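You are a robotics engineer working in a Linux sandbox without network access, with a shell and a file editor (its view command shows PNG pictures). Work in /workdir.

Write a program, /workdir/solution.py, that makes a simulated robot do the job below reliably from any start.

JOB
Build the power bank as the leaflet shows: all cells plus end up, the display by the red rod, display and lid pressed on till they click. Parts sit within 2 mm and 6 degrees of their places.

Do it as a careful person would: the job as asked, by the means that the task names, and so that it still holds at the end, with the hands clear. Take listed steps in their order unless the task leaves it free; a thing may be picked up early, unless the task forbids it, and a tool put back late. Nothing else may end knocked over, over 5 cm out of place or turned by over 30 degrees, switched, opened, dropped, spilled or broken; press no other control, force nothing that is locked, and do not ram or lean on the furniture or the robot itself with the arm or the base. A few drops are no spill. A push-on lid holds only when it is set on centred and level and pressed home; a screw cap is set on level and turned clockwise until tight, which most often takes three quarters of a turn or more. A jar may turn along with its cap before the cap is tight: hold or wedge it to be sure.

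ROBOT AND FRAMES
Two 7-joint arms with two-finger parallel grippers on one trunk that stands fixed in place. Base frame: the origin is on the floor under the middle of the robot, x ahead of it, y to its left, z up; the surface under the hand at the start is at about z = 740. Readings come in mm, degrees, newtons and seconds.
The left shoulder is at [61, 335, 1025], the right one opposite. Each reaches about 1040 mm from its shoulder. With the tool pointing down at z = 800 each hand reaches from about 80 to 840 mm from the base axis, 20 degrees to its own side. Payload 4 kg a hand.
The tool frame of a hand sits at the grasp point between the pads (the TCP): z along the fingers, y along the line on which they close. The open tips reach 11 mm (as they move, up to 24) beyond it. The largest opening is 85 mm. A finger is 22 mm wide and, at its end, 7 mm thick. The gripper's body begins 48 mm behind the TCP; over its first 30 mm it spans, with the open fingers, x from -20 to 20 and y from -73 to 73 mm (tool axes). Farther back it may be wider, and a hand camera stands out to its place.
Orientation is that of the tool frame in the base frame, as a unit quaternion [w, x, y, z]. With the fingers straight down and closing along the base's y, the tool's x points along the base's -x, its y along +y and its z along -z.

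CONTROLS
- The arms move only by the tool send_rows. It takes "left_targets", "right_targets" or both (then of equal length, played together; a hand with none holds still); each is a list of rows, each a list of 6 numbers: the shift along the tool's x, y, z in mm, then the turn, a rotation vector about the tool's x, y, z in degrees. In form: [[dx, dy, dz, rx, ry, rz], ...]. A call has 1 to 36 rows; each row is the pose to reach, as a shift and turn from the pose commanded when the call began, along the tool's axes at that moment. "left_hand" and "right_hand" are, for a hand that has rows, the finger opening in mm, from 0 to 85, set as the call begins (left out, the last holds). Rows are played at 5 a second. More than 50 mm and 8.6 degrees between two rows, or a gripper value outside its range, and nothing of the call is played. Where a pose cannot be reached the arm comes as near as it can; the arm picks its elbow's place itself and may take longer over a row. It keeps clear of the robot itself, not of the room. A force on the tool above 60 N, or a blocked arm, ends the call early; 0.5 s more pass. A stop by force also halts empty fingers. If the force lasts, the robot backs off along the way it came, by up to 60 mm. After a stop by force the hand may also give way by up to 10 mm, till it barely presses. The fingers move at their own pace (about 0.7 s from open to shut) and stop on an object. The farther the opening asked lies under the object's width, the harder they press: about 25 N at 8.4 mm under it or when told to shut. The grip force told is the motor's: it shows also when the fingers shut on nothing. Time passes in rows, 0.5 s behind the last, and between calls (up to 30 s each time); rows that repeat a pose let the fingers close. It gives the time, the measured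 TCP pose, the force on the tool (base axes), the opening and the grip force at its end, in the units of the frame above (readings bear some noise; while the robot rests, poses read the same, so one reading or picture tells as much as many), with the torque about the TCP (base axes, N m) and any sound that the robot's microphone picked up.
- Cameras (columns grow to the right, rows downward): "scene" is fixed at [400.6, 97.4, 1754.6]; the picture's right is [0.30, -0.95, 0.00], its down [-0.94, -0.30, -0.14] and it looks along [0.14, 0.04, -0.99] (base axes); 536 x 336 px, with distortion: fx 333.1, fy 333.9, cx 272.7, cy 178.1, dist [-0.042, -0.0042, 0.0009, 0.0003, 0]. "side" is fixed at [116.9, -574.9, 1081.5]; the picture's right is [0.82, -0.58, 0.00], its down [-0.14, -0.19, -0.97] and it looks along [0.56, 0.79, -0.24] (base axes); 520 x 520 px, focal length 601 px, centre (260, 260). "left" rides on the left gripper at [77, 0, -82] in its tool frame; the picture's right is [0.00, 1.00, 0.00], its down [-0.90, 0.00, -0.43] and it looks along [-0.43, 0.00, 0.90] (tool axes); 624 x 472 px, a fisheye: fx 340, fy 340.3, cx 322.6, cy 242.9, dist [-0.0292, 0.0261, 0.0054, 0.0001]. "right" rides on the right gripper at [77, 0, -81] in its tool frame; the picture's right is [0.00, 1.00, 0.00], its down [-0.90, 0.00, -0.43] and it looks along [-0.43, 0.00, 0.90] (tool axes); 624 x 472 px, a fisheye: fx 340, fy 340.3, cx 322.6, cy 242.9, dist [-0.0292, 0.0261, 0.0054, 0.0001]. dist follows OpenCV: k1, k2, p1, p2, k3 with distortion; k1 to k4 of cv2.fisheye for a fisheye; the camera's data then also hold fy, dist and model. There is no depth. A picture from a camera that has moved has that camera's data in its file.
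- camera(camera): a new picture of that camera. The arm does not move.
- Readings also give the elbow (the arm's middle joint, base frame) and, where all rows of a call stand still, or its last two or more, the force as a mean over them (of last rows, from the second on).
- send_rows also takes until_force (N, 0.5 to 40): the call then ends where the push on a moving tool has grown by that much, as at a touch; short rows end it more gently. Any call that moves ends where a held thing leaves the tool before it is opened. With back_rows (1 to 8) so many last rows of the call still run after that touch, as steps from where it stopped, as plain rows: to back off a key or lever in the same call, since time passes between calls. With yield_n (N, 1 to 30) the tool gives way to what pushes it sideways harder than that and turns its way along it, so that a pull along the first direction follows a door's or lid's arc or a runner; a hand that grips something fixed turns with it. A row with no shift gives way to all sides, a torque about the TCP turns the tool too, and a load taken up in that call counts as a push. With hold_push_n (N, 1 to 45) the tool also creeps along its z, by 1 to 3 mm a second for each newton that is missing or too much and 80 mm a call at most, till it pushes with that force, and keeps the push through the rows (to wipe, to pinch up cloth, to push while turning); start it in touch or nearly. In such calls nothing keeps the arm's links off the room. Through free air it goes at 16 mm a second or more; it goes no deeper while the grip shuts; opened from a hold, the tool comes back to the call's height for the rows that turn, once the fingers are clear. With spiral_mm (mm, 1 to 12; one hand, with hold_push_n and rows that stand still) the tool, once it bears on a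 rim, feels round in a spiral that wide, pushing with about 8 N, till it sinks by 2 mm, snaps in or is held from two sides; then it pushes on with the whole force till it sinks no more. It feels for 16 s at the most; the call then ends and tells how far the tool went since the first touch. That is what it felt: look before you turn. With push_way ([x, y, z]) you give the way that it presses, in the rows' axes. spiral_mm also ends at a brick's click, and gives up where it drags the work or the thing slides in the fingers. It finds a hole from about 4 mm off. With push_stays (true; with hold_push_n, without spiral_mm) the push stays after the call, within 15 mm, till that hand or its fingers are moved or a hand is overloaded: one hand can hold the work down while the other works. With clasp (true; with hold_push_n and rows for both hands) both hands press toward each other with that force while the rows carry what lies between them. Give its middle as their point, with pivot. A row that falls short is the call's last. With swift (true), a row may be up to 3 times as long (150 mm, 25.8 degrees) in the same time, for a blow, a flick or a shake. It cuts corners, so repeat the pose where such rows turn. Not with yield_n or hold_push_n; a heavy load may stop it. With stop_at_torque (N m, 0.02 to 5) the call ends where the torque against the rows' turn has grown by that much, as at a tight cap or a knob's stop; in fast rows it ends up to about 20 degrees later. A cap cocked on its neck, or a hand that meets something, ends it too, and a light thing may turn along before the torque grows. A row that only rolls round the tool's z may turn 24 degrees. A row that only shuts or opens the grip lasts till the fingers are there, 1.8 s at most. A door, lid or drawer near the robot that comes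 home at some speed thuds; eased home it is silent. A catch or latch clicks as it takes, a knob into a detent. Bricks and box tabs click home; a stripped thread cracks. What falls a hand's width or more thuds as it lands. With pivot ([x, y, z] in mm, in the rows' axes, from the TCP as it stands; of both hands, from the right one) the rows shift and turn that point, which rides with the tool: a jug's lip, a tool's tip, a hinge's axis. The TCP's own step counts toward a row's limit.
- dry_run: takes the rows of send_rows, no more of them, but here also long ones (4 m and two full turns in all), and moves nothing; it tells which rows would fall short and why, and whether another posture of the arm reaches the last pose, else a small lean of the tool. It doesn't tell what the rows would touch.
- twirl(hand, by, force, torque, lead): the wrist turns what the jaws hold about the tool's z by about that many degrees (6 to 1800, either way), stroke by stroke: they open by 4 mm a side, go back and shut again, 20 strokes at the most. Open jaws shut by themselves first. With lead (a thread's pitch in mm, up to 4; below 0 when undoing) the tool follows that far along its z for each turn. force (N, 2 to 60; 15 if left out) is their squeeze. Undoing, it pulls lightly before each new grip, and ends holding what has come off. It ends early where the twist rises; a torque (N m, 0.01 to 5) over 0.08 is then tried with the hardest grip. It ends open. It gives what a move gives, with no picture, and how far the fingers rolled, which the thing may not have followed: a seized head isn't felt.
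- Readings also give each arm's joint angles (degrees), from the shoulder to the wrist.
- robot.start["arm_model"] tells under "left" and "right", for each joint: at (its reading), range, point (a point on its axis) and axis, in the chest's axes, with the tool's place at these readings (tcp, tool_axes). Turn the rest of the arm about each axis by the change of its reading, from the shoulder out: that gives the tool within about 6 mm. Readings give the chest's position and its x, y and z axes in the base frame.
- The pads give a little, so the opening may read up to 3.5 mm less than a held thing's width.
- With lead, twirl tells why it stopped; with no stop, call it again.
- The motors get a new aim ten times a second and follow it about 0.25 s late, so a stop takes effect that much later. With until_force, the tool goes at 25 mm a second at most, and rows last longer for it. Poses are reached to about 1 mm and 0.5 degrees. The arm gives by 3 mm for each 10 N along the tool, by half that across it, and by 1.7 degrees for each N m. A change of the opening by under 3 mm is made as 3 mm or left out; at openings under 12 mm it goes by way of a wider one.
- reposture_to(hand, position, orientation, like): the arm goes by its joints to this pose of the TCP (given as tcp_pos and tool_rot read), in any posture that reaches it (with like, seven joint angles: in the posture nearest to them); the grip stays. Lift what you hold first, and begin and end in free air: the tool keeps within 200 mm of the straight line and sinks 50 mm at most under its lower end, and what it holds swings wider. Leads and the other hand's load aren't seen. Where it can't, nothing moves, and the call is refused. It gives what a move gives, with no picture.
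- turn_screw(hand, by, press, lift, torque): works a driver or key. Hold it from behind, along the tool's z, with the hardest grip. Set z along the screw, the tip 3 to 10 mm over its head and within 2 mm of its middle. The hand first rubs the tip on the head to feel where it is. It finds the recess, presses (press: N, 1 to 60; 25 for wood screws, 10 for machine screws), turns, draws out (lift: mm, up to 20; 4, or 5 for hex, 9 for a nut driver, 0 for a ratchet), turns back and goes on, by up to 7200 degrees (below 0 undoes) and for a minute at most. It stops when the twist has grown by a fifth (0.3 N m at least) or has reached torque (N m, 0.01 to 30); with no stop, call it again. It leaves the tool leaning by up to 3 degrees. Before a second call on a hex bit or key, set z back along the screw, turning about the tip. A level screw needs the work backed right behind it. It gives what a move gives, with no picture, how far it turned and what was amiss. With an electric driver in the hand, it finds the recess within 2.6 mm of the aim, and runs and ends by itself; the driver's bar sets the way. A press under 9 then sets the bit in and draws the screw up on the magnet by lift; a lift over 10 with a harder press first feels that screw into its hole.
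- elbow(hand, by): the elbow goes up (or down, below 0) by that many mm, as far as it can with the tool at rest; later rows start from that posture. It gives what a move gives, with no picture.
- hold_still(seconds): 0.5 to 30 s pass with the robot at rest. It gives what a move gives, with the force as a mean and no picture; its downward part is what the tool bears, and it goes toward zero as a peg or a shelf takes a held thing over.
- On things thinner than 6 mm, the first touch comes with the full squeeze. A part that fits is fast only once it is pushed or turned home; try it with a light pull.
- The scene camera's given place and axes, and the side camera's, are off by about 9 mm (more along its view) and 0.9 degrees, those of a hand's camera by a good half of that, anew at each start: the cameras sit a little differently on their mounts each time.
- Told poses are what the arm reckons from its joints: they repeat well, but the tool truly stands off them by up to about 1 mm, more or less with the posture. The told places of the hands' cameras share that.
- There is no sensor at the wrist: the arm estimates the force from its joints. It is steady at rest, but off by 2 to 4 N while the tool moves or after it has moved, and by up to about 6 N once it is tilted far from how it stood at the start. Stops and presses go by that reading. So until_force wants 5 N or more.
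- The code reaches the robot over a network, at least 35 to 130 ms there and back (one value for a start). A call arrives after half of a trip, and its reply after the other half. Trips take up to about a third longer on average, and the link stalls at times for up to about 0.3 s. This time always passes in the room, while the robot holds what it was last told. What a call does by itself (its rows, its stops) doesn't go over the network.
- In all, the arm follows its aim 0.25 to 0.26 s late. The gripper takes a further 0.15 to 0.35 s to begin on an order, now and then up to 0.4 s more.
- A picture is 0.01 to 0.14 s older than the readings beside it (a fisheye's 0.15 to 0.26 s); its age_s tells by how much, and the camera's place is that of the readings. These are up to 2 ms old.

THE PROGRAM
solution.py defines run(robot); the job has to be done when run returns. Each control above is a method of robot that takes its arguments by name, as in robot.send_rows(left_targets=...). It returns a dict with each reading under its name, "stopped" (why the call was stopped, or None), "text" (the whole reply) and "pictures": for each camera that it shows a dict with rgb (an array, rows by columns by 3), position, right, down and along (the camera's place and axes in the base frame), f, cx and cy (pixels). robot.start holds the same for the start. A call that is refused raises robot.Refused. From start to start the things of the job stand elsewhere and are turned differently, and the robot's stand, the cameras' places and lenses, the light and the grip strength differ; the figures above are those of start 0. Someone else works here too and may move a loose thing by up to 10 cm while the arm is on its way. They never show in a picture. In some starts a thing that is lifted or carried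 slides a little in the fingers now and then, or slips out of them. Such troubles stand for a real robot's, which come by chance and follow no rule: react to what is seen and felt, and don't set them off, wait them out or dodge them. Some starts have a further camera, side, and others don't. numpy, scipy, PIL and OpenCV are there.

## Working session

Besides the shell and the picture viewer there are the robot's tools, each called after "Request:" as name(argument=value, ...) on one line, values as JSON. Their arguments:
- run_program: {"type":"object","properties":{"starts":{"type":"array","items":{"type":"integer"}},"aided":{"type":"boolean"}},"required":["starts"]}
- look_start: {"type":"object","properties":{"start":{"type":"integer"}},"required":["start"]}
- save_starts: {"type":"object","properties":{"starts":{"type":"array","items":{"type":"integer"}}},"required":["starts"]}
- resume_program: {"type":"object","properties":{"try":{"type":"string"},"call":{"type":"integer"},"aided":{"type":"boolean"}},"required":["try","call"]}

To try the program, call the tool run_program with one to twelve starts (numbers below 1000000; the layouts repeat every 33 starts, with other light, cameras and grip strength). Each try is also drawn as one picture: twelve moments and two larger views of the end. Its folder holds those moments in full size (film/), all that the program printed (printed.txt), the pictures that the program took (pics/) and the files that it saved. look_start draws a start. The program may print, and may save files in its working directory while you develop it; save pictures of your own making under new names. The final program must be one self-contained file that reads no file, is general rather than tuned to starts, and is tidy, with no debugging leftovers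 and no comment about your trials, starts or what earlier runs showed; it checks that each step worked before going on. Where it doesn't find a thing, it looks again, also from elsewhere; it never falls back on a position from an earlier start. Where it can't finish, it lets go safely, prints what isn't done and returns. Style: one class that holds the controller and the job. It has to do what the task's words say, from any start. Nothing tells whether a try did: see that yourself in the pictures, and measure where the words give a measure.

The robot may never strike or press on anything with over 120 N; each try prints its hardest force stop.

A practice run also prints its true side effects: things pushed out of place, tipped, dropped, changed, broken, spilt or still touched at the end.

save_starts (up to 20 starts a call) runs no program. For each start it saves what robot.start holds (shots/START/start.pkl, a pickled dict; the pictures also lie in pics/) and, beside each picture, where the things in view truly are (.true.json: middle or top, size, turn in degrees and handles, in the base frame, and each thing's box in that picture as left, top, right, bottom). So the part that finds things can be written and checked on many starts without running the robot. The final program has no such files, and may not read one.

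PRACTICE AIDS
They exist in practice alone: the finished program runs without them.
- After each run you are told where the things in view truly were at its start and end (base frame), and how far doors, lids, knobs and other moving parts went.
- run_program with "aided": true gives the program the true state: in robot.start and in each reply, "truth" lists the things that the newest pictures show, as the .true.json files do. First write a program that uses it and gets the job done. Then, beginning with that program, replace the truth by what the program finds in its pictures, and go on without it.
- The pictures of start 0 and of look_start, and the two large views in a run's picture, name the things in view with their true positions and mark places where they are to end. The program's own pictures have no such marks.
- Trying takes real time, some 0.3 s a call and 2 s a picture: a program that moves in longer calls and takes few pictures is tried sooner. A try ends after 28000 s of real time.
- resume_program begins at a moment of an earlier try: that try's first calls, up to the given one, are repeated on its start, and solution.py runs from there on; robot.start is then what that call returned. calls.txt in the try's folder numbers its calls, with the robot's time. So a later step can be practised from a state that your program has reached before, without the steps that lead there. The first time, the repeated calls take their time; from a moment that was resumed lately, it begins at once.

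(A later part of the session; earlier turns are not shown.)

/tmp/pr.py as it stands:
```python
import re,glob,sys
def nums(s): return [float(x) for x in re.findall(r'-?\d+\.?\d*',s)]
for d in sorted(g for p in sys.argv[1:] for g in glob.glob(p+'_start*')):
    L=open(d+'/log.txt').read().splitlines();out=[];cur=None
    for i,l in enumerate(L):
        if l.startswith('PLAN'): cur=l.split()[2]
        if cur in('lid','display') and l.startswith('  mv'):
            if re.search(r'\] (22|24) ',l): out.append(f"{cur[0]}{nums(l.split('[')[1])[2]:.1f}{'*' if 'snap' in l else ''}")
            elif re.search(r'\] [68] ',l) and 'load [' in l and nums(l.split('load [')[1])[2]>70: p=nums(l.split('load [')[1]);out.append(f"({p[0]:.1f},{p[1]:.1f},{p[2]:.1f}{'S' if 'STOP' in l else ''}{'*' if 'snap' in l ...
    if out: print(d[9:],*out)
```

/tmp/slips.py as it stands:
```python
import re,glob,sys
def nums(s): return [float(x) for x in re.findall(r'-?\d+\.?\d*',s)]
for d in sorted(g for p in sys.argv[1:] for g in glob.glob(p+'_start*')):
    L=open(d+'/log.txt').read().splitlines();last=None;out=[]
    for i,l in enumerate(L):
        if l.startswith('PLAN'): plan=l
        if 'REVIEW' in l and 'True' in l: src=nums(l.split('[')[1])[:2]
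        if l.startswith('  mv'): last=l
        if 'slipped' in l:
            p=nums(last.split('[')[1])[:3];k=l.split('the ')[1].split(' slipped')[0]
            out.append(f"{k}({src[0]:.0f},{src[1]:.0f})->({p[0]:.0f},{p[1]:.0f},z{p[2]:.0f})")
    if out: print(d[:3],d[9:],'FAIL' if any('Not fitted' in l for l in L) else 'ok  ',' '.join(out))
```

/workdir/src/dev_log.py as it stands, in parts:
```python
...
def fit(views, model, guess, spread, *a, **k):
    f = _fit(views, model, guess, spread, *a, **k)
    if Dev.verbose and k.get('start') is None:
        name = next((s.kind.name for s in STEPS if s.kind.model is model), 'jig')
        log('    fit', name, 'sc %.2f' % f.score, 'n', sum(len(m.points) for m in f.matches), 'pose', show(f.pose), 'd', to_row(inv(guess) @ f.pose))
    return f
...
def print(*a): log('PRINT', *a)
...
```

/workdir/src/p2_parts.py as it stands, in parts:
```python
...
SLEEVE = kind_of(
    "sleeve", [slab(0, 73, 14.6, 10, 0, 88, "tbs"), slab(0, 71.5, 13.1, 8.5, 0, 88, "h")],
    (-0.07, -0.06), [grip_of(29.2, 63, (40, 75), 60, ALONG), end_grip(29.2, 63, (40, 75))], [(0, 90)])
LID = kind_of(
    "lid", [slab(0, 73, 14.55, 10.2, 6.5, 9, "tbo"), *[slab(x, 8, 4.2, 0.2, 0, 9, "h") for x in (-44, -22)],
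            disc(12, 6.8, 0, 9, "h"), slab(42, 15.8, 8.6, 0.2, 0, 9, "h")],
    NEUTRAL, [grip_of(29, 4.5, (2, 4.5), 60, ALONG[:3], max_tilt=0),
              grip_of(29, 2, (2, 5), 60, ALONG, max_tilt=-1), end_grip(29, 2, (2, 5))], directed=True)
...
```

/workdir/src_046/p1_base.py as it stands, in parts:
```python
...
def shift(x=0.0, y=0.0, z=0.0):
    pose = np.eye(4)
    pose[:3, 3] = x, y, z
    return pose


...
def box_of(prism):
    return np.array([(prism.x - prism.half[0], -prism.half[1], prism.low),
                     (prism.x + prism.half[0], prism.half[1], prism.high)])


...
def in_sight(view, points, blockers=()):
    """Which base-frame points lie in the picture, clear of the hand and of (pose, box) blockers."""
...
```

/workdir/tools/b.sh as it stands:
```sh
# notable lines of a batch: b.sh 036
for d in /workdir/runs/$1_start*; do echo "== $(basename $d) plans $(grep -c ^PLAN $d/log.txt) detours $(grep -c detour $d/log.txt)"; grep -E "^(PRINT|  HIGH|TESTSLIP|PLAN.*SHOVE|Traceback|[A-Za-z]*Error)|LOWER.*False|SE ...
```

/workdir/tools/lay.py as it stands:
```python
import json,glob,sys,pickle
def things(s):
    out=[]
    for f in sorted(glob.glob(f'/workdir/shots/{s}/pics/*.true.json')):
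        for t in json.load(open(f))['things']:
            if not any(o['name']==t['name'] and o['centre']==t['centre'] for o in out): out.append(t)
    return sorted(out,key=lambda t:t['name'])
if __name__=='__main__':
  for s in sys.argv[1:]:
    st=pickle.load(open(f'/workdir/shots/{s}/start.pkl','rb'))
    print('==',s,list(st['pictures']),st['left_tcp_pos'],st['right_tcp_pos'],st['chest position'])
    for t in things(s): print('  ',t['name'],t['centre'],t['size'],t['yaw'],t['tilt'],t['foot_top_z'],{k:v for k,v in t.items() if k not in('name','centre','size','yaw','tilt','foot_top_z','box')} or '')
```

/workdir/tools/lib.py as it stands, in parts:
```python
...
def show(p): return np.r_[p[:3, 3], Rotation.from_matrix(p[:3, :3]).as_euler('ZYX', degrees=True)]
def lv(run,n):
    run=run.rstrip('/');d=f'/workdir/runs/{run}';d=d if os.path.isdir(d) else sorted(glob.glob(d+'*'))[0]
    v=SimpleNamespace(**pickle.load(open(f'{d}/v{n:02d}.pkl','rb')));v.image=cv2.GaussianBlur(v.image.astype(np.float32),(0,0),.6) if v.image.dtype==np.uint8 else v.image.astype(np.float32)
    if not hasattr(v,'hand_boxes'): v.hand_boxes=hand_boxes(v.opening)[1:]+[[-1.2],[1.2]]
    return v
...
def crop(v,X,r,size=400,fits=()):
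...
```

Request:
run_program(starts=[474,475,476,477,478,479,480,481,482,483,484,485])

```text
start 474: the program ran to its end; ended at 1069 s after 535 calls; force stops 0; side effects: none; picture: runs/047_start474/film.png
truly, at the start (base frame, mm): green spring board middle [730.0, -35.0, 755.0], turned -90.0 degrees; tall grey cell holder middle [697.0, 436.0, 755.0], turned 66.0 degrees; purple cell middle [490.0, 56.0, 772.0], turned 75.0 degrees; purple cell middle [581.0, -10.0, 778.0], turned -36.0 degrees; purple cell middle [530.0, -66.0, 778.0], turned 80.0 degrees; purple cell middle [615.0, 20.0, 778.0], turned -90.0 degrees; purple cell middle [615.0, -35.0, 778.0], turned -90.0 degrees; purple cell middle [615.0, -90.0, 778.0], turned -90.0 degrees; white cell holder middle [630.0, 395.0, 752.0], turned -90.0 degrees; blue control board middle [688.0, 150.0, 753.0], turned -95.0 degrees; orange button middle [716.0, 167.0, 751.0], turned -130.0 degrees; aluminium sleeve middle [776.0, 337.0, 790.0], turned 94.0 degrees; charge display middle [783.0, -65.0, 750.0], turned -90.0 degrees; black port lid middle [582.0, 495.0, 750.0], turned 93.0 degrees; black end cap middle [620.0, 180.0, 795.0], turned -90.0 degrees; green job board middle [675.0, 180.0, 759.0], turned -90.0 degrees
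truly, at the end (base frame, mm): green spring board middle [621.0, 180.0, 763.0], turned -90.0 degrees; tall grey cell holder middle [621.0, 180.0, 771.0], turned -90.0 degrees; purple cell middle [621.0, 191.0, 798.0], turned -135.0 degrees; purple cell middle [621.0, 129.0, 798.0], turned 114.0 degrees; purple cell middle [621.0, 170.0, 798.0], turned -129.0 degrees; purple cell middle [621.0, 232.0, 798.0], turned -90.0 degrees; purple cell middle [621.0, 149.0, 798.0], turned 60.0 degrees; purple cell middle [621.0, 212.0, 798.0], turned 60.0 degrees; white cell holder middle [621.0, 180.0, 827.0], turned -90.0 degrees; blue control board middle [621.0, 180.0, 839.0], turned -90.0 degrees; orange button middle [621.0, 169.0, 844.0], turned 20.0 degrees; aluminium sleeve middle [620.0, 180.0, 801.0], turned -90.0 degrees; charge display middle [620.0, 138.0, 842.0], turned -90.0 degrees; black port lid middle [620.0, 180.0, 843.0], turned -90.0 degrees; white usb lead middle [537.0, 653.0, 742.0]; black end cap middle [620.0, 180.0, 795.0], turned -90.0 degrees

start 475: the program ran to its end; ended at 1254 s after 633 calls; force stops 0; side effects: none; picture: runs/047_start475/film.png
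truly, at the start (base frame, mm): green spring board middle [730.0, -135.0, 755.0], turned -90.0 degrees; tall grey cell holder middle [690.0, 295.0, 755.0], turned -90.0 degrees; purple cell middle [491.0, -121.0, 772.0], turned 47.0 degrees; purple cell middle [560.0, -135.0, 778.0], turned -90.0 degrees; purple cell middle [545.0, -223.0, 778.0], turned 161.0 degrees; purple cell middle [601.0, -100.0, 778.0], turned 11.0 degrees; purple cell middle [615.0, -135.0, 778.0], turned -90.0 degrees; purple cell middle [615.0, -190.0, 778.0], turned -90.0 degrees; white cell holder middle [625.0, 236.0, 752.0], turned -115.0 degrees; blue control board middle [811.0, -61.0, 753.0], turned -92.0 degrees; orange button middle [640.0, -230.0, 751.0], turned 7.0 degrees; aluminium sleeve middle [778.0, 370.0, 790.0], turned 51.0 degrees; charge display middle [768.0, -190.0, 750.0], turned -118.0 degrees; black port lid middle [533.0, 387.0, 750.0], turned 47.0 degrees; black end cap middle [620.0, 80.0, 795.0], turned -90.0 degrees; green job board middle [675.0, 80.0, 759.0], turned -90.0 degrees
truly, at the end (base frame, mm): green spring board middle [621.0, 80.0, 763.0], turned -90.0 degrees; tall grey cell holder middle [621.0, 80.0, 771.0], turned 90.0 degrees; purple cell middle [621.0, 90.0, 798.0], turned -164.0 degrees; purple cell middle [621.0, 111.0, 798.0], turned 60.0 degrees; purple cell middle [621.0, 49.0, 798.0], turned -49.0 degrees; purple cell middle [621.0, 132.0, 798.0], turned -154.0 degrees; purple cell middle [621.0, 29.0, 798.0], turned 60.0 degrees; purple cell middle [621.0, 70.0, 798.0], turned 60.0 degrees; white cell holder middle [621.0, 80.0, 827.0], turned -90.0 degrees; blue control board middle [621.0, 80.0, 839.0], turned -90.0 degrees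; orange button middle [621.0, 68.0, 844.0], turned 157.0 degrees; aluminium sleeve middle [620.0, 80.0, 801.0], turned 90.0 degrees; charge display middle [621.0, 38.0, 842.0], turned -90.0 degrees; black port lid middle [621.0, 80.0, 845.0], turned -90.0 degrees; white usb lead middle [537.0, 553.0, 742.0]; white wide usb plug middle [516.0, 648.0, 744.0], turned 0.0 degrees

start 476: the program ran to its end; ended at 988 s after 546 calls; force stops 0; side effects: none; picture: runs/047_start476/film.png
truly, at the start (base frame, mm): green spring board middle [680.0, -85.0, 755.0], turned -90.0 degrees; tall grey cell holder middle [640.0, 345.0, 755.0], turned -90.0 degrees; purple cell middle [439.0, -47.0, 772.0], turned -47.0 degrees; purple cell middle [527.0, -99.0, 778.0], turned -153.0 degrees; purple cell middle [543.0, -195.0, 778.0], turned 101.0 degrees; purple cell middle [565.0, -30.0, 778.0], turned -90.0 degrees; purple cell middle [565.0, -85.0, 778.0], turned -90.0 degrees; purple cell middle [565.0, -140.0, 778.0], turned -90.0 degrees; white cell holder middle [580.0, 345.0, 752.0], turned -90.0 degrees; blue control board middle [751.0, -8.0, 753.0], turned 104.0 degrees; orange button middle [714.0, 29.0, 751.0], turned 117.0 degrees; aluminium sleeve middle [751.0, 377.0, 790.0], turned -79.0 degrees; charge display middle [733.0, -115.0, 750.0], turned -90.0 degrees; black port lid middle [458.0, 405.0, 750.0], turned 36.0 degrees; black end cap middle [570.0, 130.0, 795.0], turned -90.0 degrees; green job board middle [625.0, 130.0, 759.0], turned -90.0 degrees
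truly, at the end (base frame, mm): green spring board middle [570.0, 130.0, 763.0], turned -90.0 degrees; tall grey cell holder middle [570.0, 130.0, 771.0], turned -90.0 degrees; purple cell middle [570.0, 162.0, 798.0], turned 103.0 degrees; purple cell middle [571.0, 182.0, 798.0], turned 118.0 degrees; purple cell middle [570.0, 120.0, 798.0], turned 101.0 degrees; purple cell middle [571.0, 78.0, 798.0], turned -169.0 degrees; purple cell middle [571.0, 141.0, 798.0], turned 60.0 degrees; purple cell middle [571.0, 99.0, 798.0], turned 60.0 degrees; white cell holder middle [570.0, 130.0, 827.0], turned -90.0 degrees; blue control board middle [570.0, 131.0, 839.0], turned -90.0 degrees; orange button middle [570.0, 119.0, 844.0], turned 147.0 degrees; aluminium sleeve middle [571.0, 130.0, 801.0], turned -90.0 degrees; charge display middle [570.0, 89.0, 842.0], turned -90.0 degrees; black port lid middle [570.0, 130.0, 843.0], turned -90.0 degrees; white usb lead middle [487.0, 603.0, 742.0]; white wide usb plug middle [466.0, 698.0, 744.0], turned 0.0 degrees

start 477: the program ran to its end; ended at 842 s after 440 calls; force stops 0; side effects: none; picture: runs/047_start477/film.png
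truly, at the start (base frame, mm): green spring board middle [680.0, -135.0, 755.0], turned -90.0 degrees; tall grey cell holder middle [640.0, 295.0, 755.0], turned -90.0 degrees; purple cell middle [456.0, -99.0, 772.0], turned -106.0 degrees; purple cell middle [510.0, -135.0, 778.0], turned -90.0 degrees; purple cell middle [528.0, -201.0, 778.0], turned 105.0 degrees; purple cell middle [565.0, -80.0, 778.0], turned -90.0 degrees; purple cell middle [565.0, -135.0, 778.0], turned -90.0 degrees; purple cell middle [565.0, -190.0, 778.0], turned -90.0 degrees; white cell holder middle [580.0, 295.0, 752.0], turned -90.0 degrees; blue control board middle [674.0, 72.0, 753.0], turned -100.0 degrees; orange button middle [686.0, -39.0, 751.0], turned 42.0 degrees; aluminium sleeve middle [767.0, 366.0, 790.0], turned -48.0 degrees; charge display middle [752.0, -171.0, 750.0], turned 8.0 degrees; black port lid middle [518.0, 362.0, 750.0], turned -76.0 degrees; black end cap middle [570.0, 80.0, 795.0], turned -90.0 degrees; green job board middle [625.0, 80.0, 759.0], turned -90.0 degrees
truly, at the end (base frame, mm): green spring board middle [571.0, 80.0, 763.0], turned -90.0 degrees; tall grey cell holder middle [570.0, 81.0, 771.0], turned -90.0 degrees; purple cell middle [570.0, 132.0, 798.0], turned 43.0 degrees; purple cell middle [570.0, 112.0, 798.0], turned 60.0 degrees; purple cell middle [570.0, 29.0, 798.0], turned -106.0 degrees; purple cell middle [570.0, 91.0, 798.0], turned 60.0 degrees; purple cell middle [570.0, 70.0, 798.0], turned 60.0 degrees; purple cell middle [570.0, 49.0, 798.0], turned -15.0 degrees; white cell holder middle [570.0, 81.0, 827.0], turned 90.0 degrees; blue control board middle [570.0, 81.0, 839.0], turned -90.0 degrees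; orange button middle [570.0, 69.0, 844.0], turned 64.0 degrees; aluminium sleeve middle [570.0, 80.0, 801.0], turned -90.0 degrees; charge display middle [570.0, 39.0, 842.0], turned -91.0 degrees; black port lid middle [570.0, 80.0, 843.0], turned -90.0 degrees; white usb lead middle [487.0, 553.0, 742.0]; white wide usb plug middle [466.0, 648.0, 744.0], turned 0.0 degrees

start 478: the program ran to its end; ended at 802 s after 435 calls; force stops 0; side effects: none; picture: runs/047_start478/film.png
truly, at the start (base frame, mm): green spring board middle [680.0, -85.0, 755.0], turned -90.0 degrees; tall grey cell holder middle [634.0, 242.0, 755.0], turned -83.0 degrees; purple cell middle [471.0, -18.0, 778.0], turned 42.0 degrees; purple cell middle [510.0, -85.0, 778.0], turned -90.0 degrees; purple cell middle [522.0, -234.0, 772.0], turned -68.0 degrees; purple cell middle [565.0, -30.0, 778.0], turned -90.0 degrees; purple cell middle [565.0, -85.0, 778.0], turned -90.0 degrees; purple cell middle [565.0, -140.0, 778.0], turned -90.0 degrees; white cell holder middle [580.0, 345.0, 752.0], turned -90.0 degrees; blue control board middle [626.0, -13.0, 758.0], turned 79.0 degrees; orange button middle [657.0, -189.0, 751.0], turned -130.0 degrees; aluminium sleeve middle [707.0, 385.0, 790.0], turned -91.0 degrees; charge display middle [733.0, -115.0, 750.0], turned -90.0 degrees; black port lid middle [471.0, 352.0, 750.0], turned -124.0 degrees; black end cap middle [570.0, 130.0, 795.0], turned -90.0 degrees; green job board middle [625.0, 130.0, 759.0], turned -90.0 degrees
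truly, at the end (base frame, mm): green spring board middle [570.0, 131.0, 763.0], turned -90.0 degrees; tall grey cell holder middle [570.0, 131.0, 771.0], turned -90.0 degrees; purple cell middle [570.0, 183.0, 798.0], turned -168.0 degrees; purple cell middle [570.0, 161.0, 798.0], turned 60.0 degrees; purple cell middle [570.0, 79.0, 798.0], turned 82.0 degrees; purple cell middle [570.0, 120.0, 798.0], turned 60.0 degrees; purple cell middle [570.0, 141.0, 798.0], turned 60.0 degrees; purple cell middle [570.0, 100.0, 798.0], turned 60.0 degrees; white cell holder middle [570.0, 131.0, 827.0], turned -90.0 degrees; blue control board middle [570.0, 130.0, 839.0], turned -90.0 degrees; orange button middle [570.0, 119.0, 844.0], turned 20.0 degrees; aluminium sleeve middle [570.0, 131.0, 801.0], turned -90.0 degrees; charge display middle [570.0, 88.0, 842.0], turned -91.0 degrees; black port lid middle [570.0, 130.0, 843.0], turned -90.0 degrees; white usb lead middle [487.0, 603.0, 742.0]; white wide usb plug middle [466.0, 698.0, 744.0], turned 0.0 degrees

start 479: the program ran to its end; ended at 1202 s after 622 calls; force stops 0; side effects: none; picture: runs/047_start479/film.png
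truly, at the start (base frame, mm): green spring board middle [680.0, -85.0, 755.0], turned -90.0 degrees; tall grey cell holder middle [640.0, 345.0, 755.0], turned -90.0 degrees; purple cell middle [523.0, 12.0, 778.0], turned -153.0 degrees; purple cell middle [510.0, -85.0, 778.0], turned -90.0 degrees; purple cell middle [510.0, -140.0, 778.0], turned -90.0 degrees; purple cell middle [565.0, -30.0, 778.0], turned -90.0 degrees; purple cell middle [565.0, -85.0, 778.0], turned -90.0 degrees; purple cell middle [560.0, -177.0, 778.0], turned 151.0 degrees; white cell holder middle [580.0, 345.0, 752.0], turned -90.0 degrees; blue control board middle [680.0, 187.0, 753.0], turned -44.0 degrees; orange button middle [714.0, -85.0, 751.0], turned 42.0 degrees; aluminium sleeve middle [745.0, 403.0, 790.0], turned -150.0 degrees; charge display middle [767.0, -141.0, 750.0], turned -34.0 degrees; black port lid middle [473.0, 403.0, 750.0], turned -69.0 degrees; black end cap middle [570.0, 130.0, 795.0], turned -90.0 degrees; green job board middle [625.0, 130.0, 759.0], turned -90.0 degrees
truly, at the end (base frame, mm): green spring board middle [571.0, 130.0, 763.0], turned -90.0 degrees; tall grey cell holder middle [570.0, 130.0, 771.0], turned 90.0 degrees; purple cell middle [570.0, 161.0, 798.0], turned -150.0 degrees; purple cell middle [569.0, 141.0, 798.0], turned 60.0 degrees; purple cell middle [570.0, 182.0, 798.0], turned 60.0 degrees; purple cell middle [570.0, 99.0, 798.0], turned 60.0 degrees; purple cell middle [570.0, 120.0, 798.0], turned 60.0 degrees; purple cell middle [570.0, 78.0, 798.0], turned -59.0 degrees; white cell holder middle [570.0, 130.0, 827.0], turned -90.0 degrees; blue control board middle [570.0, 130.0, 839.0], turned -90.0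 degrees; orange button middle [570.0, 119.0, 844.0], turned -166.0 degrees; aluminium sleeve middle [570.0, 130.0, 801.0], turned -90.0 degrees; charge display middle [571.0, 88.0, 842.0], turned -90.0 degrees; black port lid middle [570.0, 130.0, 843.0], turned -90.0 degrees; white usb lead middle [487.0, 603.0, 742.0]; white wide usb plug middle [466.0, 698.0, 744.0], turned 0.0 degrees

start 480: the program ran to its end; ended at 826 s after 453 calls; force stops 0; side effects: none; picture: runs/047_start480/film.png
truly, at the start (base frame, mm): green spring board middle [680.0, 15.0, 755.0], turned -90.0 degrees; tall grey cell holder middle [640.0, 445.0, 755.0], turned -90.0 degrees; purple cell middle [455.0, 85.0, 772.0], turned 159.0 degrees; purple cell middle [510.0, 15.0, 778.0], turned -90.0 degrees; purple cell middle [509.0, -103.0, 778.0], turned 148.0 degrees; purple cell middle [565.0, 70.0, 778.0], turned -90.0 degrees; purple cell middle [565.0, 15.0, 778.0], turned -90.0 degrees; purple cell middle [565.0, -40.0, 778.0], turned -90.0 degrees; white cell holder middle [700.0, 313.0, 752.0], turned -168.0 degrees; blue control board middle [790.0, -68.0, 752.0], turned -147.0 degrees; orange button middle [617.0, 189.0, 751.0], turned 71.0 degrees; aluminium sleeve middle [762.0, 517.0, 790.0], turned -150.0 degrees; charge display middle [736.0, -47.0, 750.0], turned 92.0 degrees; black port lid middle [536.0, 476.0, 750.0], turned -116.0 degrees; black end cap middle [570.0, 230.0, 795.0], turned -90.0 degrees; green job board middle [625.0, 230.0, 759.0], turned -90.0 degrees
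truly, at the end (base frame, mm): green spring board middle [571.0, 230.0, 763.0], turned -90.0 degrees; tall grey cell holder middle [571.0, 230.0, 771.0], turned 90.0 degrees; purple cell middle [571.0, 240.0, 798.0], turned -52.0 degrees; purple cell middle [571.0, 178.0, 798.0], turned 60.0 degrees; purple cell middle [571.0, 281.0, 798.0], turned -61.0 degrees; purple cell middle [571.0, 261.0, 798.0], turned 60.0 degrees; purple cell middle [571.0, 219.0, 798.0], turned 60.0 degrees; purple cell middle [571.0, 199.0, 798.0], turned 60.0 degrees; white cell holder middle [571.0, 229.0, 827.0], turned -90.0 degrees; blue control board middle [571.0, 230.0, 839.0], turned -90.0 degrees; orange button middle [571.0, 218.0, 844.0], turned 161.0 degrees; aluminium sleeve middle [571.0, 230.0, 801.0], turned -90.0 degrees; charge display middle [571.0, 188.0, 842.0], turned -90.0 degrees; black port lid middle [570.0, 230.0, 843.0], turned -90.0 degrees; black end cap middle [570.0, 230.0, 795.0], turned -90.0 degrees; white usb lead middle [487.0, 703.0, 742.0]

start 481: the program ran to its end; ended at 823 s after 454 calls; force stops 0; side effects: none; picture: runs/047_start481/film.png
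truly, at the start (base frame, mm): green spring board middle [680.0, -85.0, 755.0], turned -90.0 degrees; tall grey cell holder middle [711.0, 434.0, 755.0], turned 128.0 degrees; purple cell middle [507.0, 34.0, 778.0], turned 60.0 degrees; purple cell middle [494.0, -52.0, 778.0], turned 174.0 degrees; purple cell middle [510.0, -140.0, 778.0], turned -90.0 degrees; purple cell middle [565.0, -30.0, 778.0], turned -90.0 degrees; purple cell middle [565.0, -85.0, 778.0], turned -90.0 degrees; purple cell middle [565.0, -140.0, 778.0], turned -90.0 degrees; white cell holder middle [580.0, 345.0, 752.0], turned -90.0 degrees; blue control board middle [623.0, -85.0, 760.0], turned -90.0 degrees; orange button middle [678.0, 77.0, 751.0], turned 180.0 degrees; aluminium sleeve middle [726.0, 284.0, 790.0], turned 104.0 degrees; charge display middle [768.0, -120.0, 750.0], turned 42.0 degrees; black port lid middle [517.0, 345.0, 750.0], turned -90.0 degrees; black end cap middle [570.0, 130.0, 795.0], turned -90.0 degrees; green job board middle [625.0, 130.0, 759.0], turned -90.0 degrees
truly, at the end (base frame, mm): green spring board middle [571.0, 130.0, 763.0], turned -90.0 degrees; tall grey cell holder middle [570.0, 130.0, 771.0], turned 90.0 degrees; purple cell middle [570.0, 161.0, 798.0], turned 135.0 degrees; purple cell middle [570.0, 120.0, 798.0], turned -36.0 degrees; purple cell middle [570.0, 99.0, 798.0], turned 60.0 degrees; purple cell middle [571.0, 140.0, 798.0], turned 60.0 degrees; purple cell middle [570.0, 78.0, 798.0], turned 56.0 degrees; purple cell middle [570.0, 182.0, 798.0], turned -15.0 degrees; white cell holder middle [570.0, 130.0, 827.0], turned -90.0 degrees; blue control board middle [570.0, 130.0, 839.0], turned -90.0 degrees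; orange button middle [570.0, 118.0, 844.0], turned -31.0 degrees; aluminium sleeve middle [570.0, 130.0, 801.0], turned 90.0 degrees; charge display middle [570.0, 88.0, 842.0], turned -90.0 degrees; black port lid middle [570.0, 130.0, 843.0], turned -90.0 degrees; white usb lead middle [487.0, 603.0, 742.0]; blue usb lead middle [563.0, 628.0, 742.0]

start 482: the program ran to its end; ended at 995 s after 540 calls; force stops 0; side effects: none; picture: runs/047_start482/film.png
truly, at the start (base frame, mm): green spring board middle [680.0, -85.0, 755.0], turned -90.0 degrees; tall grey cell holder middle [647.0, 272.0, 755.0], turned 77.0 degrees; purple cell middle [468.0, 12.0, 778.0], turned -163.0 degrees; purple cell middle [510.0, -85.0, 778.0], turned -90.0 degrees; purple cell middle [476.0, -143.0, 778.0], turned 98.0 degrees; purple cell middle [565.0, -30.0, 778.0], turned -90.0 degrees; purple cell middle [565.0, -85.0, 778.0], turned -90.0 degrees; purple cell middle [565.0, -140.0, 778.0], turned -90.0 degrees; white cell holder middle [573.0, 392.0, 752.0], turned 98.0 degrees; blue control board middle [722.0, 93.0, 753.0], turned -109.0 degrees; orange button middle [732.0, -192.0, 751.0], turned -164.0 degrees; aluminium sleeve middle [748.0, 409.0, 790.0], turned 166.0 degrees; charge display middle [745.0, -145.0, 750.0], turned 35.0 degrees; black port lid middle [496.0, 423.0, 750.0], turned 113.0 degrees; black end cap middle [570.0, 130.0, 795.0], turned -90.0 degrees; green job board middle [625.0, 130.0, 759.0], turned -90.0 degrees
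truly, at the end (base frame, mm): green spring board middle [570.0, 131.0, 763.0], turned -90.0 degrees; tall grey cell holder middle [570.0, 131.0, 771.0], turned -90.0 degrees; purple cell middle [570.0, 183.0, 798.0], turned -11.0 degrees; purple cell middle [570.0, 79.0, 798.0], turned 60.0 degrees; purple cell middle [570.0, 99.0, 798.0], turned -111.0 degrees; purple cell middle [570.0, 121.0, 798.0], turned 61.0 degrees; purple cell middle [570.0, 162.0, 798.0], turned 144.0 degrees; purple cell middle [570.0, 142.0, 798.0], turned 60.0 degrees; white cell holder middle [570.0, 131.0, 827.0], turned 90.0 degrees; blue control board middle [571.0, 130.0, 839.0], turned -90.0 degrees; orange button middle [571.0, 118.0, 844.0], turned -22.0 degrees; aluminium sleeve middle [570.0, 130.0, 801.0], turned -90.0 degrees; charge display middle [571.0, 88.0, 842.0], turned -91.0 degrees; black port lid middle [570.0, 130.0, 843.0], turned -90.0 degrees; white usb lead middle [487.0, 603.0, 742.0]; white wide usb plug middle [466.0, 698.0, 744.0], turned 0.0 degrees

start 483: the program ran to its end; ended at 890 s after 474 calls; force stops 0; side effects: none; picture: runs/047_start483/film.png
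truly, at the start (base frame, mm): green spring board middle [680.0, -85.0, 755.0], turned -90.0 degrees; tall grey cell holder middle [640.0, 345.0, 755.0], turned -90.0 degrees; purple cell middle [413.0, 121.0, 772.0], turned -101.0 degrees; purple cell middle [510.0, -85.0, 778.0], turned -90.0 degrees; purple cell middle [479.0, -175.0, 778.0], turned 66.0 degrees; purple cell middle [565.0, -30.0, 778.0], turned -90.0 degrees; purple cell middle [565.0, -85.0, 778.0], turned -90.0 degrees; purple cell middle [565.0, -140.0, 778.0], turned -90.0 degrees; white cell holder middle [758.0, 258.0, 752.0], turned 87.0 degrees; blue control board middle [670.0, 76.0, 753.0], turned 114.0 degrees; orange button middle [680.0, 165.0, 751.0], turned 69.0 degrees; aluminium sleeve middle [733.0, 432.0, 790.0], turned 144.0 degrees; charge display middle [720.0, -142.0, 750.0], turned 15.0 degrees; black port lid middle [514.0, 386.0, 750.0], turned -43.0 degrees; black end cap middle [570.0, 130.0, 795.0], turned -90.0 degrees; green job board middle [625.0, 130.0, 759.0], turned -90.0 degrees
truly, at the end (base frame, mm): green spring board middle [570.0, 130.0, 763.0], turned -90.0 degrees; tall grey cell holder middle [570.0, 130.0, 771.0], turned -90.0 degrees; purple cell middle [569.0, 141.0, 798.0], turned 49.0 degrees; purple cell middle [569.0, 79.0, 798.0], turned 59.0 degrees; purple cell middle [569.0, 120.0, 798.0], turned -144.0 degrees; purple cell middle [570.0, 161.0, 798.0], turned 60.0 degrees; purple cell middle [569.0, 182.0, 798.0], turned 135.0 degrees; purple cell middle [570.0, 100.0, 798.0], turned 60.0 degrees; white cell holder middle [570.0, 130.0, 827.0], turned -90.0 degrees; blue control board middle [570.0, 130.0, 839.0], turned -90.0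 degrees; orange button middle [570.0, 118.0, 844.0], turned -74.0 degrees; aluminium sleeve middle [570.0, 130.0, 801.0], turned 90.0 degrees; charge display middle [570.0, 88.0, 842.0], turned -90.0 degrees; black port lid middle [570.0, 130.0, 843.0], turned -90.0 degrees; white usb lead middle [487.0, 603.0, 742.0]; white wide usb plug middle [466.0, 698.0, 744.0], turned 0.0 degrees

start 484: the program ran to its end; ended at 870 s after 467 calls; force stops 0; side effects: none; picture: runs/047_start484/film.png
truly, at the start (base frame, mm): green spring board middle [730.0, -135.0, 755.0], turned -90.0 degrees; tall grey cell holder middle [690.0, 295.0, 755.0], turned -90.0 degrees; purple cell middle [497.0, -38.0, 772.0], turned -2.0 degrees; purple cell middle [519.0, -158.0, 778.0], turned 48.0 degrees; purple cell middle [533.0, -211.0, 778.0], turned -126.0 degrees; purple cell middle [563.0, -101.0, 778.0], turned -80.0 degrees; purple cell middle [615.0, -135.0, 778.0], turned -90.0 degrees; purple cell middle [615.0, -190.0, 778.0], turned -90.0 degrees; white cell holder middle [630.0, 295.0, 752.0], turned -90.0 degrees; blue control board middle [695.0, 131.0, 753.0], turned 57.0 degrees; orange button middle [657.0, -111.0, 751.0], turned 86.0 degrees; aluminium sleeve middle [811.0, 355.0, 790.0], turned 19.0 degrees; charge display middle [783.0, -165.0, 750.0], turned -90.0 degrees; black port lid middle [516.0, 314.0, 751.0], turned -44.0 degrees; black end cap middle [620.0, 80.0, 795.0], turned -90.0 degrees; green job board middle [675.0, 80.0, 759.0], turned -90.0 degrees
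truly, at the end (base frame, mm): green spring board middle [621.0, 80.0, 763.0], turned -90.0 degrees; tall grey cell holder middle [621.0, 80.0, 771.0], turned -90.0 degrees; purple cell middle [621.0, 111.0, 798.0], turned 147.0 degrees; purple cell middle [621.0, 132.0, 798.0], turned -162.0 degrees; purple cell middle [621.0, 28.0, 798.0], turned 23.0 degrees; purple cell middle [621.0, 90.0, 798.0], turned 70.0 degrees; purple cell middle [621.0, 70.0, 798.0], turned 60.0 degrees; purple cell middle [621.0, 49.0, 798.0], turned 60.0 degrees; white cell holder middle [621.0, 80.0, 827.0], turned -90.0 degrees; blue control board middle [621.0, 80.0, 839.0], turned -90.0 degrees; orange button middle [621.0, 68.0, 844.0], turned 172.0 degrees; aluminium sleeve middle [621.0, 80.0, 801.0], turned 90.0 degrees; charge display middle [621.0, 38.0, 842.0], turned -90.0 degrees; black port lid middle [620.0, 80.0, 843.0], turned -90.0 degrees; white usb lead middle [537.0, 553.0, 742.0]; white wide usb plug middle [516.0, 648.0, 744.0], turned 0.0 degrees

start 485: the program ran to its end; ended at 925 s after 534 calls; force stops 0; side effects: none; picture: runs/047_start485/film.png
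truly, at the start (base frame, mm): green spring board middle [680.0, -85.0, 755.0], turned -90.0 degrees; tall grey cell holder middle [640.0, 345.0, 755.0], turned -90.0 degrees; purple cell middle [486.0, -4.0, 778.0], turned -108.0 degrees; purple cell middle [523.0, -66.0, 778.0], turned -18.0 degrees; purple cell middle [526.0, -220.0, 772.0], turned 174.0 degrees; purple cell middle [565.0, -30.0, 778.0], turned -90.0 degrees; purple cell middle [565.0, -85.0, 778.0], turned -90.0 degrees; purple cell middle [556.0, -183.0, 778.0], turned -52.0 degrees; white cell holder middle [597.0, 354.0, 752.0], turned 94.0 degrees; blue control board middle [670.0, 134.0, 753.0], turned 2.0 degrees; orange button middle [763.0, 186.0, 751.0], turned 156.0 degrees; aluminium sleeve middle [755.0, 393.0, 790.0], turned -12.0 degrees; charge display middle [752.0, -149.0, 750.0], turned -7.0 degrees; black port lid middle [464.0, 359.0, 750.0], turned -159.0 degrees; black end cap middle [570.0, 130.0, 795.0], turned -90.0 degrees; green job board middle [625.0, 130.0, 759.0], turned -90.0 degrees
truly, at the end (base frame, mm): green spring board middle [570.0, 130.0, 763.0], turned -90.0 degrees; tall grey cell holder middle [571.0, 130.0, 771.0], turned -90.0 degrees; purple cell middle [570.0, 161.0, 798.0], turned 41.0 degrees; purple cell middle [571.0, 140.0, 798.0], turned 131.0 degrees; purple cell middle [571.0, 99.0, 798.0], turned -112.0 degrees; purple cell middle [571.0, 181.0, 798.0], turned 60.0 degrees; purple cell middle [570.0, 119.0, 798.0], turned 60.0 degrees; purple cell middle [571.0, 78.0, 798.0], turned 98.0 degrees; white cell holder middle [570.0, 129.0, 827.0], turned 90.0 degrees; blue control board middle [571.0, 129.0, 839.0], turned -90.0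 degrees; orange button middle [571.0, 118.0, 844.0], turned -55.0 degrees; aluminium sleeve middle [570.0, 130.0, 801.0], turned 90.0 degrees; charge display middle [571.0, 87.0, 842.0], turned -90.0 degrees; black port lid middle [570.0, 130.0, 843.0], turned -90.0 degrees; white usb lead middle [487.0, 603.0, 742.0]; white wide usb plug middle [466.0, 698.0, 744.0], turned 0.0 degrees
```

```bash
cd /workdir; bash tools/b.sh 047 170; cd runs; python3 /tmp/pr.py 047; python3 /tmp/slips.py 047; n=$(grep -n "PLAN 13" 047_start475/log.txt | head -1 | cut -d: -f1); tail -n +$n 047_start475/log.txt | cut -c1-200 | head -120
```

```text
== 047_start474 plans 20 detours 4
      1 PLAN 5 cell call 196 ('SHOVE', 'cell', 'right', array([-68.  ,  -0.  ,   0.23]), array([ 280.3 ,  -89.81,   21.16,    0.04,   20.19, -179.88])) 39s
      1 PRINT Setback: there is no way to take the cell
== 047_start475 plans 19 detours 1
      1   REVIEW control board False [-90.31 -71.8  -10.49   0.47   0.07  -0.  ] sc 0.82 st 0.03
      5   FELT lid False
      1 PRINT Setback: the lid does not sit in its place
      3 PRINT Setback: there is no way to take the lid
      1 PRINT Not fitted: lid
== 047_start476 plans 17 detours 1
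      1 PRINT Setback: the cell slipped out of the fingers
      1   SEATED sleeve False
      1 PRINT Setback: the lid slipped out of the fingers
== 047_start477 plans 15 detours 0
      1   REVIEW button False [119.17 116.27 -10.53   0.    -0.01   0.03] sc 0.59 st 0.02
== 047_start478 plans 14 detours 0
== 047_start479 plans 22 detours 1
      1 PRINT Setback: the spring board slipped out of the fingers
      1 PLAN 0 spring board call 104 ('SHOVE', 'spring board', 'right', array([-37.99,   0.77,  -0.2 ]), array([ 236.56,  130.05,   19.87,   -1.14,   19.7 , -179.95])) 7s
      1 PLAN 0 spring board call 120 ('SHOVE', 'spring board', 'right', array([-38.  ,   0.37,  -0.01]), array([ 233.93,  130.19,   19.64,  179.43,  -19.98, -179.98])) 7s
      1 PLAN 0 spring board call 135 ('SHOVE', 'spring board', 'left', array([37.97,  1.46,  0.01]), array([  57.26,  124.74,   19.56, -177.79,   20.02, -179.98])) 6s
      1 PLAN 0 spring board call 152 ('SHOVE', 'spring board', 'left', array([-37.98,  -1.24,  -0.06]), array([222.41, 121.87,  19.59,  91.9 , -19.99, 179.91])) 7s
      1 PLAN 0 spring board call 167 ('SHOVE', 'spring board', 'right', array([-37.98,  -1.32,  -0.19]), array([221.61, 130.24,  17.45,   1.99,  -0.29, 179.94])) 7s
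      1 PRINT Setback: the control board slipped out of the fingers
== 047_start480 plans 15 detours 1
== 047_start481 plans 15 detours 1
== 047_start482 plans 17 detours 0
      1 PRINT Setback: the spring board slipped out of the fingers
      1 PRINT Setback: the button has shifted in the fingers
      1 PRINT Setback: the lid slipped out of the fingers
== 047_start483 plans 15 detours 0
      1 PRINT Setback: the button slipped out of the fingers
== 047_start484 plans 16 detours 1
      1   REVIEW grey holder False [-215.12   69.57  -10.45    0.03    0.03   -0.01] sc 0.91 st 0.05
== 047_start485 plans 15 detours 0
      1   LOWER button ((1.0),) False
      1   LOWER button ((-1.0),) False
      1   LOWER button ((1.0),) False
      1 PRINT Setback: the button does not go into its seat
474 (42.5,-0.1,82.9) d113.3* (0.2,0.0,82.9) l115.5*
475 (41.6,0.6,82.7) d113.4* (0.0,0.2,83.1) l116.9* l116.9 l117.0 l116.7 l116.9 l116.7 l116.8 l116.8 l116.8 l117.0
476 (41.9,-0.4,82.5S) d113.5* (-0.2,-0.3,83.0) l114.8*
477 (41.2,-0.2,83.3S) d113.7* (-0.2,0.1,82.8) l115.1*
478 (42.3,0.7,82.5) d113.4* (0.1,0.8,83.3) l115.3*
479 (42.1,0.4,82.3) d113.3* (0.4,0.8,86.5S) l115.4*
480 (42.2,0.4,83.0S) d114.0* (0.4,1.0,83.6) l116.0*
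481 (42.1,0.4,83.0) d113.5* (0.3,0.2,83.4) l115.5*
482 (41.4,1.1,82.8) d113.7* (0.5,0.1,83.2) l115.6*
483 (41.4,0.4,83.0) d113.4* (0.2,0.3,82.9) l115.1*
484 (41.6,0.4,82.6) d113.0* (0.1,2.0,86.8) (0.4,0.0,83.0S) l115.2*
485 (41.5,0.5,82.8) d113.4* (0.4,0.6,83.1) l115.1*
047 476 ok   cell(160,-3)->(33,-63,z77) lid(-274,-112)->(-210,-98,z44)
047 479 ok   spring board(215,110)->(140,129,z57) control board(-57,110)->(-36,113,z47)
047 482 ok   spring board(215,110)->(44,96,z45) lid(-293,-74)->(-162,-112,z42)
047 483 ok   button(-34,110)->(36,104,z45)
PLAN 13 lid call 445 ('lid', 'left', (0, 0, 0, 0), 0, 'cost 0.0', 'direct') 0s
  view 92 t 860
    fit lid sc 0.58 n 433 pose [-306.66  -87.57  -16.31  137.39   -0.01   -0.  ] d [-0.56  0.02  0.19 -0.   -0.01 -0.07]
    fit lid sc 0.75 n 434 pose [-306.58  -87.63  -10.64  137.39    0.07   -0.02] d [-0.66  0.01 -0.14 -0.02  0.07 -0.07]
    fit lid sc 0.47 n 433 pose [-306.69  -87.61  -16.36  -42.68    0.01    0.  ] d [ 0.57 -0.07  0.14  0.    0.01 -0.14]
    fit lid sc 0.58 n 433 pose [-306.58  -87.63  -10.65  -42.64   -0.07    0.01] d [ 0.67 -0.01 -0.15  0.01 -0.07 -0.1 ]
    fit lid sc 0.75 n 433 pose [-306.59  -87.62  -10.81  137.39    0.04   -0.06] d [-0.65  0.01 -0.06 -0.02  0.03 -0.07]
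  REVIEW lid True [-306.58  -87.63  -10.64  137.39    0.07   -0.02] sc 0.75 st 0.03
  mv l call 451 t 868 [-306.24  -88.12   32.13  -42.5 ] e [0.61 0.12 0.57] 9   F [2.2, -0.1, 0.2] o 42.9  load None
  view 93 t 869
    fit lid sc 0.78 n 433 pose [-306.61  -87.75  -10.92  137.4    -0.24   -0.02] d [-0.06  0.1  -0.28  0.   -0.31  0.01]
  mv l call 454 t 870 [-306.34  -87.62   17.43  -42.61] e [ 0.2  -0.18  0.26] 9   F [2.2, -0.1, 1.4] o 42.9  load None
  mv l call 455 t 872 [-306.34  -87.72   17.33  -42.61] e [ 0.27 -0.11  0.36]    F [2.1, -0.1, 1.3] o 28.8  load None
  mv l call 456 t 874 [-306.44  -87.62   17.33  -42.61] e [ 0.13 -0.12  0.36]    F [2.0, -0.1, 1.4] o 28.8  load None
  view 94 t 875
    fit lid sc 0.76 n 389 pose [-306.31  -87.71  -10.79  137.32   -0.27   -0.03] d [-0.27 -0.01 -0.15 -0.   -0.31 -0.17]
  HAND lid [-0.27 -0.01 -0.15 -0.   -0.31 -0.17] 
  view 95 t 889
    fit lid sc 0.80 n 388 pose [ -0.09 -43.8  100.24  -0.19   0.06   0.06] d [ 0.05  0.01  0.03 -0.02  0.01  0.  ]
    fit lid sc 0.62 n 392 pose [ -0.28 -43.84  98.57  -0.23   0.91   0.1 ] d [-0.14 -0.02  0.85  0.02  0.86 -0.05]
    fit lid sc 0.62 n 392 pose [ -0.26 -43.85  98.39  -0.24   0.78   0.1 ] d [-0.12 -0.03  3.17  0.01  0.73 -0.05]
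    fit lid sc 0.61 n 392 pose [ -0.23 -43.86  98.18  -0.24   0.62   0.09] d [-0.09 -0.04  5.47  0.01  0.57 -0.05]
    fit lid sc 0.33 n 393 pose [ -0.33 -44.18  92.04  -0.84   2.13   0.07] d [-0.19 -0.37  1.83 -0.    2.08 -0.65]
    fit lid sc 0.29 n 396 pose [ -0.23 -43.41  89.07   0.61   2.24   0.11] d [-0.09  0.41  1.36  0.    2.19  0.79]
  HAND lid [ 0.05  0.01  0.03 -0.02  0.01  0.  ] 
    fit jig sc 0.94 n 53 pose [ 0.41 -0.26  0.    0.05  0.    0.  ] d [ 0.41 -0.26  0.    0.    0.    0.05]
    fit control board sc 0.56 n 68 pose [ 0.08 -0.17 75.67  0.03 -0.02 -0.  ] d [-0.34  0.09 -0.03 -0.   -0.02 -0.01]
  mv l call 465 t 894 [   0.19    0.25  111.23 -179.57] e [ 0.11  0.43 -0.67] 6   F [0.3, -0.6, 2.8] o 28.8  load [ 0.03  0.25 83.14  0.26 -0.14 -0.02]
  LOWER lid (np.float64(-1.0),) True
  mv l call 466 t 895 [   0.29    0.15  112.13 -179.57] e [-0.1 -0.1  0.3]    F [0.7, -0.9, 0.6] o 28.8  load [ 0.05  0.15 84.04  0.26  0.02 -0.02]
  mv l call 467 t 896 [   0.29    0.15  112.23 -179.57] e [-0.1 -0.1  0.2]    F [0.7, -0.9, 0.8] o 39.2  load None
  mv l call 469 t 898 [  -0.41    0.25  162.93 -179.57] e [ 0.42 -0.02 -0.5 ]    F [1.3, 1.4, 0.6] o 39.2  load None
  mv l call 471 t 906 [ -7.    -0.16 134.23   0.11] e [-0.    0.16 -0.01]    F [-0.3, -0.7, 0.5] o 0.0  load None
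  mv l call 472 t 907 [ -7.5    0.04 119.73   0.11] e [-0.5  -0.04  0.49] 9   F [0.6, -0.7, 0.1] o 0.0  load None
  mv l call 473 t 912 [ -6.81   1.14 116.93   0.27] e [  1.08  -3.16 -29.71] 22 STOP  F [-0.5, 1.0, 2.8] o 0.0 snap load None
  mv l call 474 t 916 [ -6.61   1.14 116.93  -0.06] e [  1.28  -3.16 -29.71] 24 STOP  F [-0.1, 0.0, 2.8] o 0.0  load None
  FELT lid False
  mv l call 477 t 920 [ -6.6   -0.36 119.23   0.03] e [0.4  0.36 0.99] 9   F [1.1, -0.4, 1.9] o 0.0  load None
  mv l call 478 t 925 [ -6.2   -1.26 117.03  -0.06] e [  1.68  -2.56 -29.81] 22 STOP  F [1.0, 0.1, 2.8] o 0.0  load None
  mv l call 479 t 930 [ -6.5   -0.56 116.73  -0.06] e [  1.38  -3.26 -29.51] 24 STOP  F [0.8, -0.2, 2.9] o 0.0  load None
  FELT lid False
  mv l call 482 t 934 [ -6.5   -0.36 120.13  -0.06] e [0.5  0.36 0.09] 9   F [1.0, 0.2, 0.1] o 0.0  load None
  mv l call 483 t 938 [ -6.41   0.94 116.93  -0.06] e [  1.48  -1.16 -29.71] 22 STOP  F [-0.4, -0.7, 2.0] o 0.0  load None
  mv l call 484 t 943 [ -7.61   1.24 116.73  -0.06] e [  0.28  -1.45 -29.51] 24 STOP  F [0.5, -1.2, 3.8] o 0.0  load None
  FELT lid False
  mv l call 487 t 947 [ -7.7    0.04 119.73  -0.06] e [-0.7  -0.04  0.49] 9   F [1.7, 0.3, -0.2] o 0.0  load None
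  mv l call 488 t 952 [ -7.71   0.64 116.83   0.03] e [  2.18  -2.65 -29.61] 22 STOP  F [0.4, 2.2, 2.2] o 0.0  load None
  mv l call 489 t 957 [ -8.01   1.44 116.83  -0.06] e [  1.88  -3.45 -29.61] 24 STOP  F [0.0, 2.9, 2.7] o 0.0  load None
  mv l call 490 t 958 [ -6.11   0.84 166.93  -0.06] e [ 1.9   0.59 -0.1 ]    F [0.9, 0.4, -1.7] o 0.0  load None
  FELT lid False
  mv l call 491 t 960 [ -7.3   -0.36 133.03  -0.06] e [-0.3   0.36  1.19]    F [0.7, -0.4, 0.9] o 0.0  load None
  mv l call 492 t 961 [ -7.    -0.16 119.53  -0.06] e [-0.    0.16  0.69] 9   F [0.5, -0.6, 0.9] o 0.0  load None
  mv l call 493 t 966 [ -6.4   -0.76 116.83   0.03] e [ -0.52  -1.26 -29.61] 22 STOP  F [1.4, -0.3, 2.3] o 0.0  load None
  mv l call 494 t 970 [ -6.51   0.24 117.03   0.11] e [ -0.62  -2.26 -29.81] 24 STOP  F [-0.6, 0.5, 2.3] o 0.0  load None
  mv l call 495 t 972 [ -6.21   0.44 165.63   0.11] e [ 0.3  -0.19  1.4 ]    F [2.6, 0.6, -1.1] o 0.0  load None
  FELT lid False
PRINT Setback: the lid does not sit in its place
  mv l call 496 t 973 [ -6.31   0.54 165.53   0.11] e [ 0.05 -0.19  0.79]    F [2.6, 0.6, -1.1] o 9.9  load None
  mv l call 498 t 975 [ -6.4   -0.16 215.63   0.11] e [-0.04  0.54  0.45]    F [1.7, -0.6, 0.1] o 9.9  load None
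  view 96 t 980
  view 97 t 984
  view 98 t 987
  view 99 t 991
  mv r call 512 t 998 [121.14  82.44 198.61 114.41] e [-0.53 -2.36  1.56]    F [-0.2, -0.5, 1.2] o 85.1  load None
  view 100 t 999
  view 101 t 1002
  view 102 t 1006
  view 103 t 1009
STOCK 11s
    lid True [-126.08  227.68  -16.48   -0.     -0.02    0.03] sc 0.47 st 0.04 m 0.82
PLAN 13 lid call 523 None 0s
PRINT Setback: there is no way to take the lid
  mv r call 524 t 1022 [ 119.59 -105.06  205.41  123.01] e [-0.51  0.16 -0.26]    F [0.5, -1.2, 0.6] o 85.1  load None
  mv r call 526 t 1024 [ 119.39 -105.06  255.81  123.01] e [-0.22 -0.08 -0.74]    F [0.6, 0.1, 1.5] o 85.1  load None
  view 104 t 1028
  view 105 t 1031
  view 106 t 1035
  view 107 t 1038
  view 108 t 1046
  view 109 t 1050
  view 110 t 1054
  view 111 t 1057
STOCK 22s
    lid True [-162.23  227.8   -16.48   -0.05   -0.      0.02] sc 0.47 st 0.04 m 0.81
PLAN 13 lid call 551 None 0s
PRINT Setback: there is no way to take the lid
  mv l call 552 t 1080 [-110.6  -108.25  205.03   72.61] e [ 0.01 -0.06  0.03]    F [1.4, 0.2, 2.1] o 85.1  load None
  mv l call 554 t 1082 [-110.3  -108.45  255.33   72.61] e [-0.11  0.14 -0.34]    F [1.4, 0.6, 0.1] o 85.1  load None
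  view 112 t 1086
  view 113 t 1090
  view 114 t 1093
  view 115 t 1097
  view 116 t 1104
  view 117 t 1108
  view 118 t 1111
  view 119 t 1115
STOCK 22s
  view 120 t 1141
  view 121 t 1144
  view 122 t 1148
  mv r call 589 t 1150 [494.35  55.65 205.11  82.68] e [ 0.21 -1.19 -0.11]    F [0.6, -0.5, 0.2] o 85.1  load None
  view 123 t 1151
  view 124 t 1158
  view 125 t 1161
  view 126 t 1165
  view 127 t 1168
STOCK 31s
  view 128 t 1203
  view 129 t 1207
  view 130 t 1210
  view 131 t 1214
  view 132 t 1222
  view 133 t 1226
  view 134 t 1230
  view 135 t 1233
STOCK 14s
    lid True [-46.39 224.06  -7.13  -2.26   0.5   -5.45] sc 0.39 st 0.04 m 0.73
PLAN 13 lid call 629 None 0s
PRINT Setback: there is no way to take the lid
  mv r call 630 t 1249 [  83.99 -106.27  204.51   62.95] e [-0.    0.04  0.21]    F [0.5, -1.3, -0.2] o 85.1  load None
```

```bash
cd /workdir/tools; export OMP_NUM_THREADS=1 OPENBLAS_NUM_THREADS=1; ls ../runs/047_start475/film | tail -5; cat > t475.py <<'E'
from lib import *
ims=[]
for n in range(96,136):
    v=lv('047_start475',n)
    X=np.array([0,0,88.]); 
    if in_sight(v,np.array([[-70,0,88.],[70,0,88]])).all():
        f=fit([v],LID.model,shift(z=83),(1,1,2,1,1,1)); g=fit([v],SLEEVE.model,shift(),(1,1,1,.5,.5,1),blockers=[(f.pose,box_of(LID.body))])
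        print(n,v.camera[:3,3],'%.2f'%f.score,show(f.pose),'%.2f'%g.score,show(g.pose)); ims.append(crop(v,X,110,500))
ims=ims[:6]
while len(ims)<6: ims.append(ims[0]*0)
cv2.imwrite('/tmp/a.png',np.vstack([np.hstack(ims[:3]),np.hstack(ims[3:])])[...,::-1])
E
python3 t475.py
```

```text
07_573s.png
08_792s.png
09_931s.png
10_1088s.png
11_1254s.png
96 [-90.85 174.82 285.21] 0.72 [ 0.9   0.49 83.24  0.24  0.12  0.69] 0.78 [ 0.25 -0.13  0.3  -0.03  0.19 -0.11]
100 [ 93.38 145.16 281.45] 0.70 [ 0.56 -0.15 82.08 -0.33  0.6   0.27] 0.84 [-0.14 -0.19 -0.07 -0.03 -0.17  0.03]
104 [ 94.82 145.82 283.44] 0.69 [ 0.52 -0.29 82.53 -0.49  0.55 -0.09] 0.84 [-0.35 -0.43  0.24 -0.01 -0.09  0.01]
108 [-90.44 174.8  285.5 ] 0.73 [ 0.91  0.47 83.02  0.28 -0.01  0.74] 0.80 [ 0.27 -0.11  0.25  0.04  0.19 -0.07]
112 [-90.38 174.75 285.66] 0.76 [ 0.64  0.36 83.33  0.25  0.07  0.65] 0.79 [-0.07 -0.44  0.38  0.21  0.23 -0.04]
116 [ 95.42 145.39 283.1 ] 0.69 [ 0.59 -0.14 82.24 -0.33  0.47  0.12] 0.82 [-0.22 -0.31 -0.02 -0.01 -0.14  0.06]
132 [140.31 132.85 281.01] 0.59 [ 0.18  0.12 82.27 -0.37  0.72 -0.45] 0.83 [-0.71  0.03  0.43 -0.16  0.    0.06]
135 [119.17 -38.03 279.86] 0.71 [-0.1   0.93 81.42  0.42  0.59 -0.4 ] 0.68 [ 0.52 -0.51 -0.04 -0.03 -0.22 -1.02]
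```

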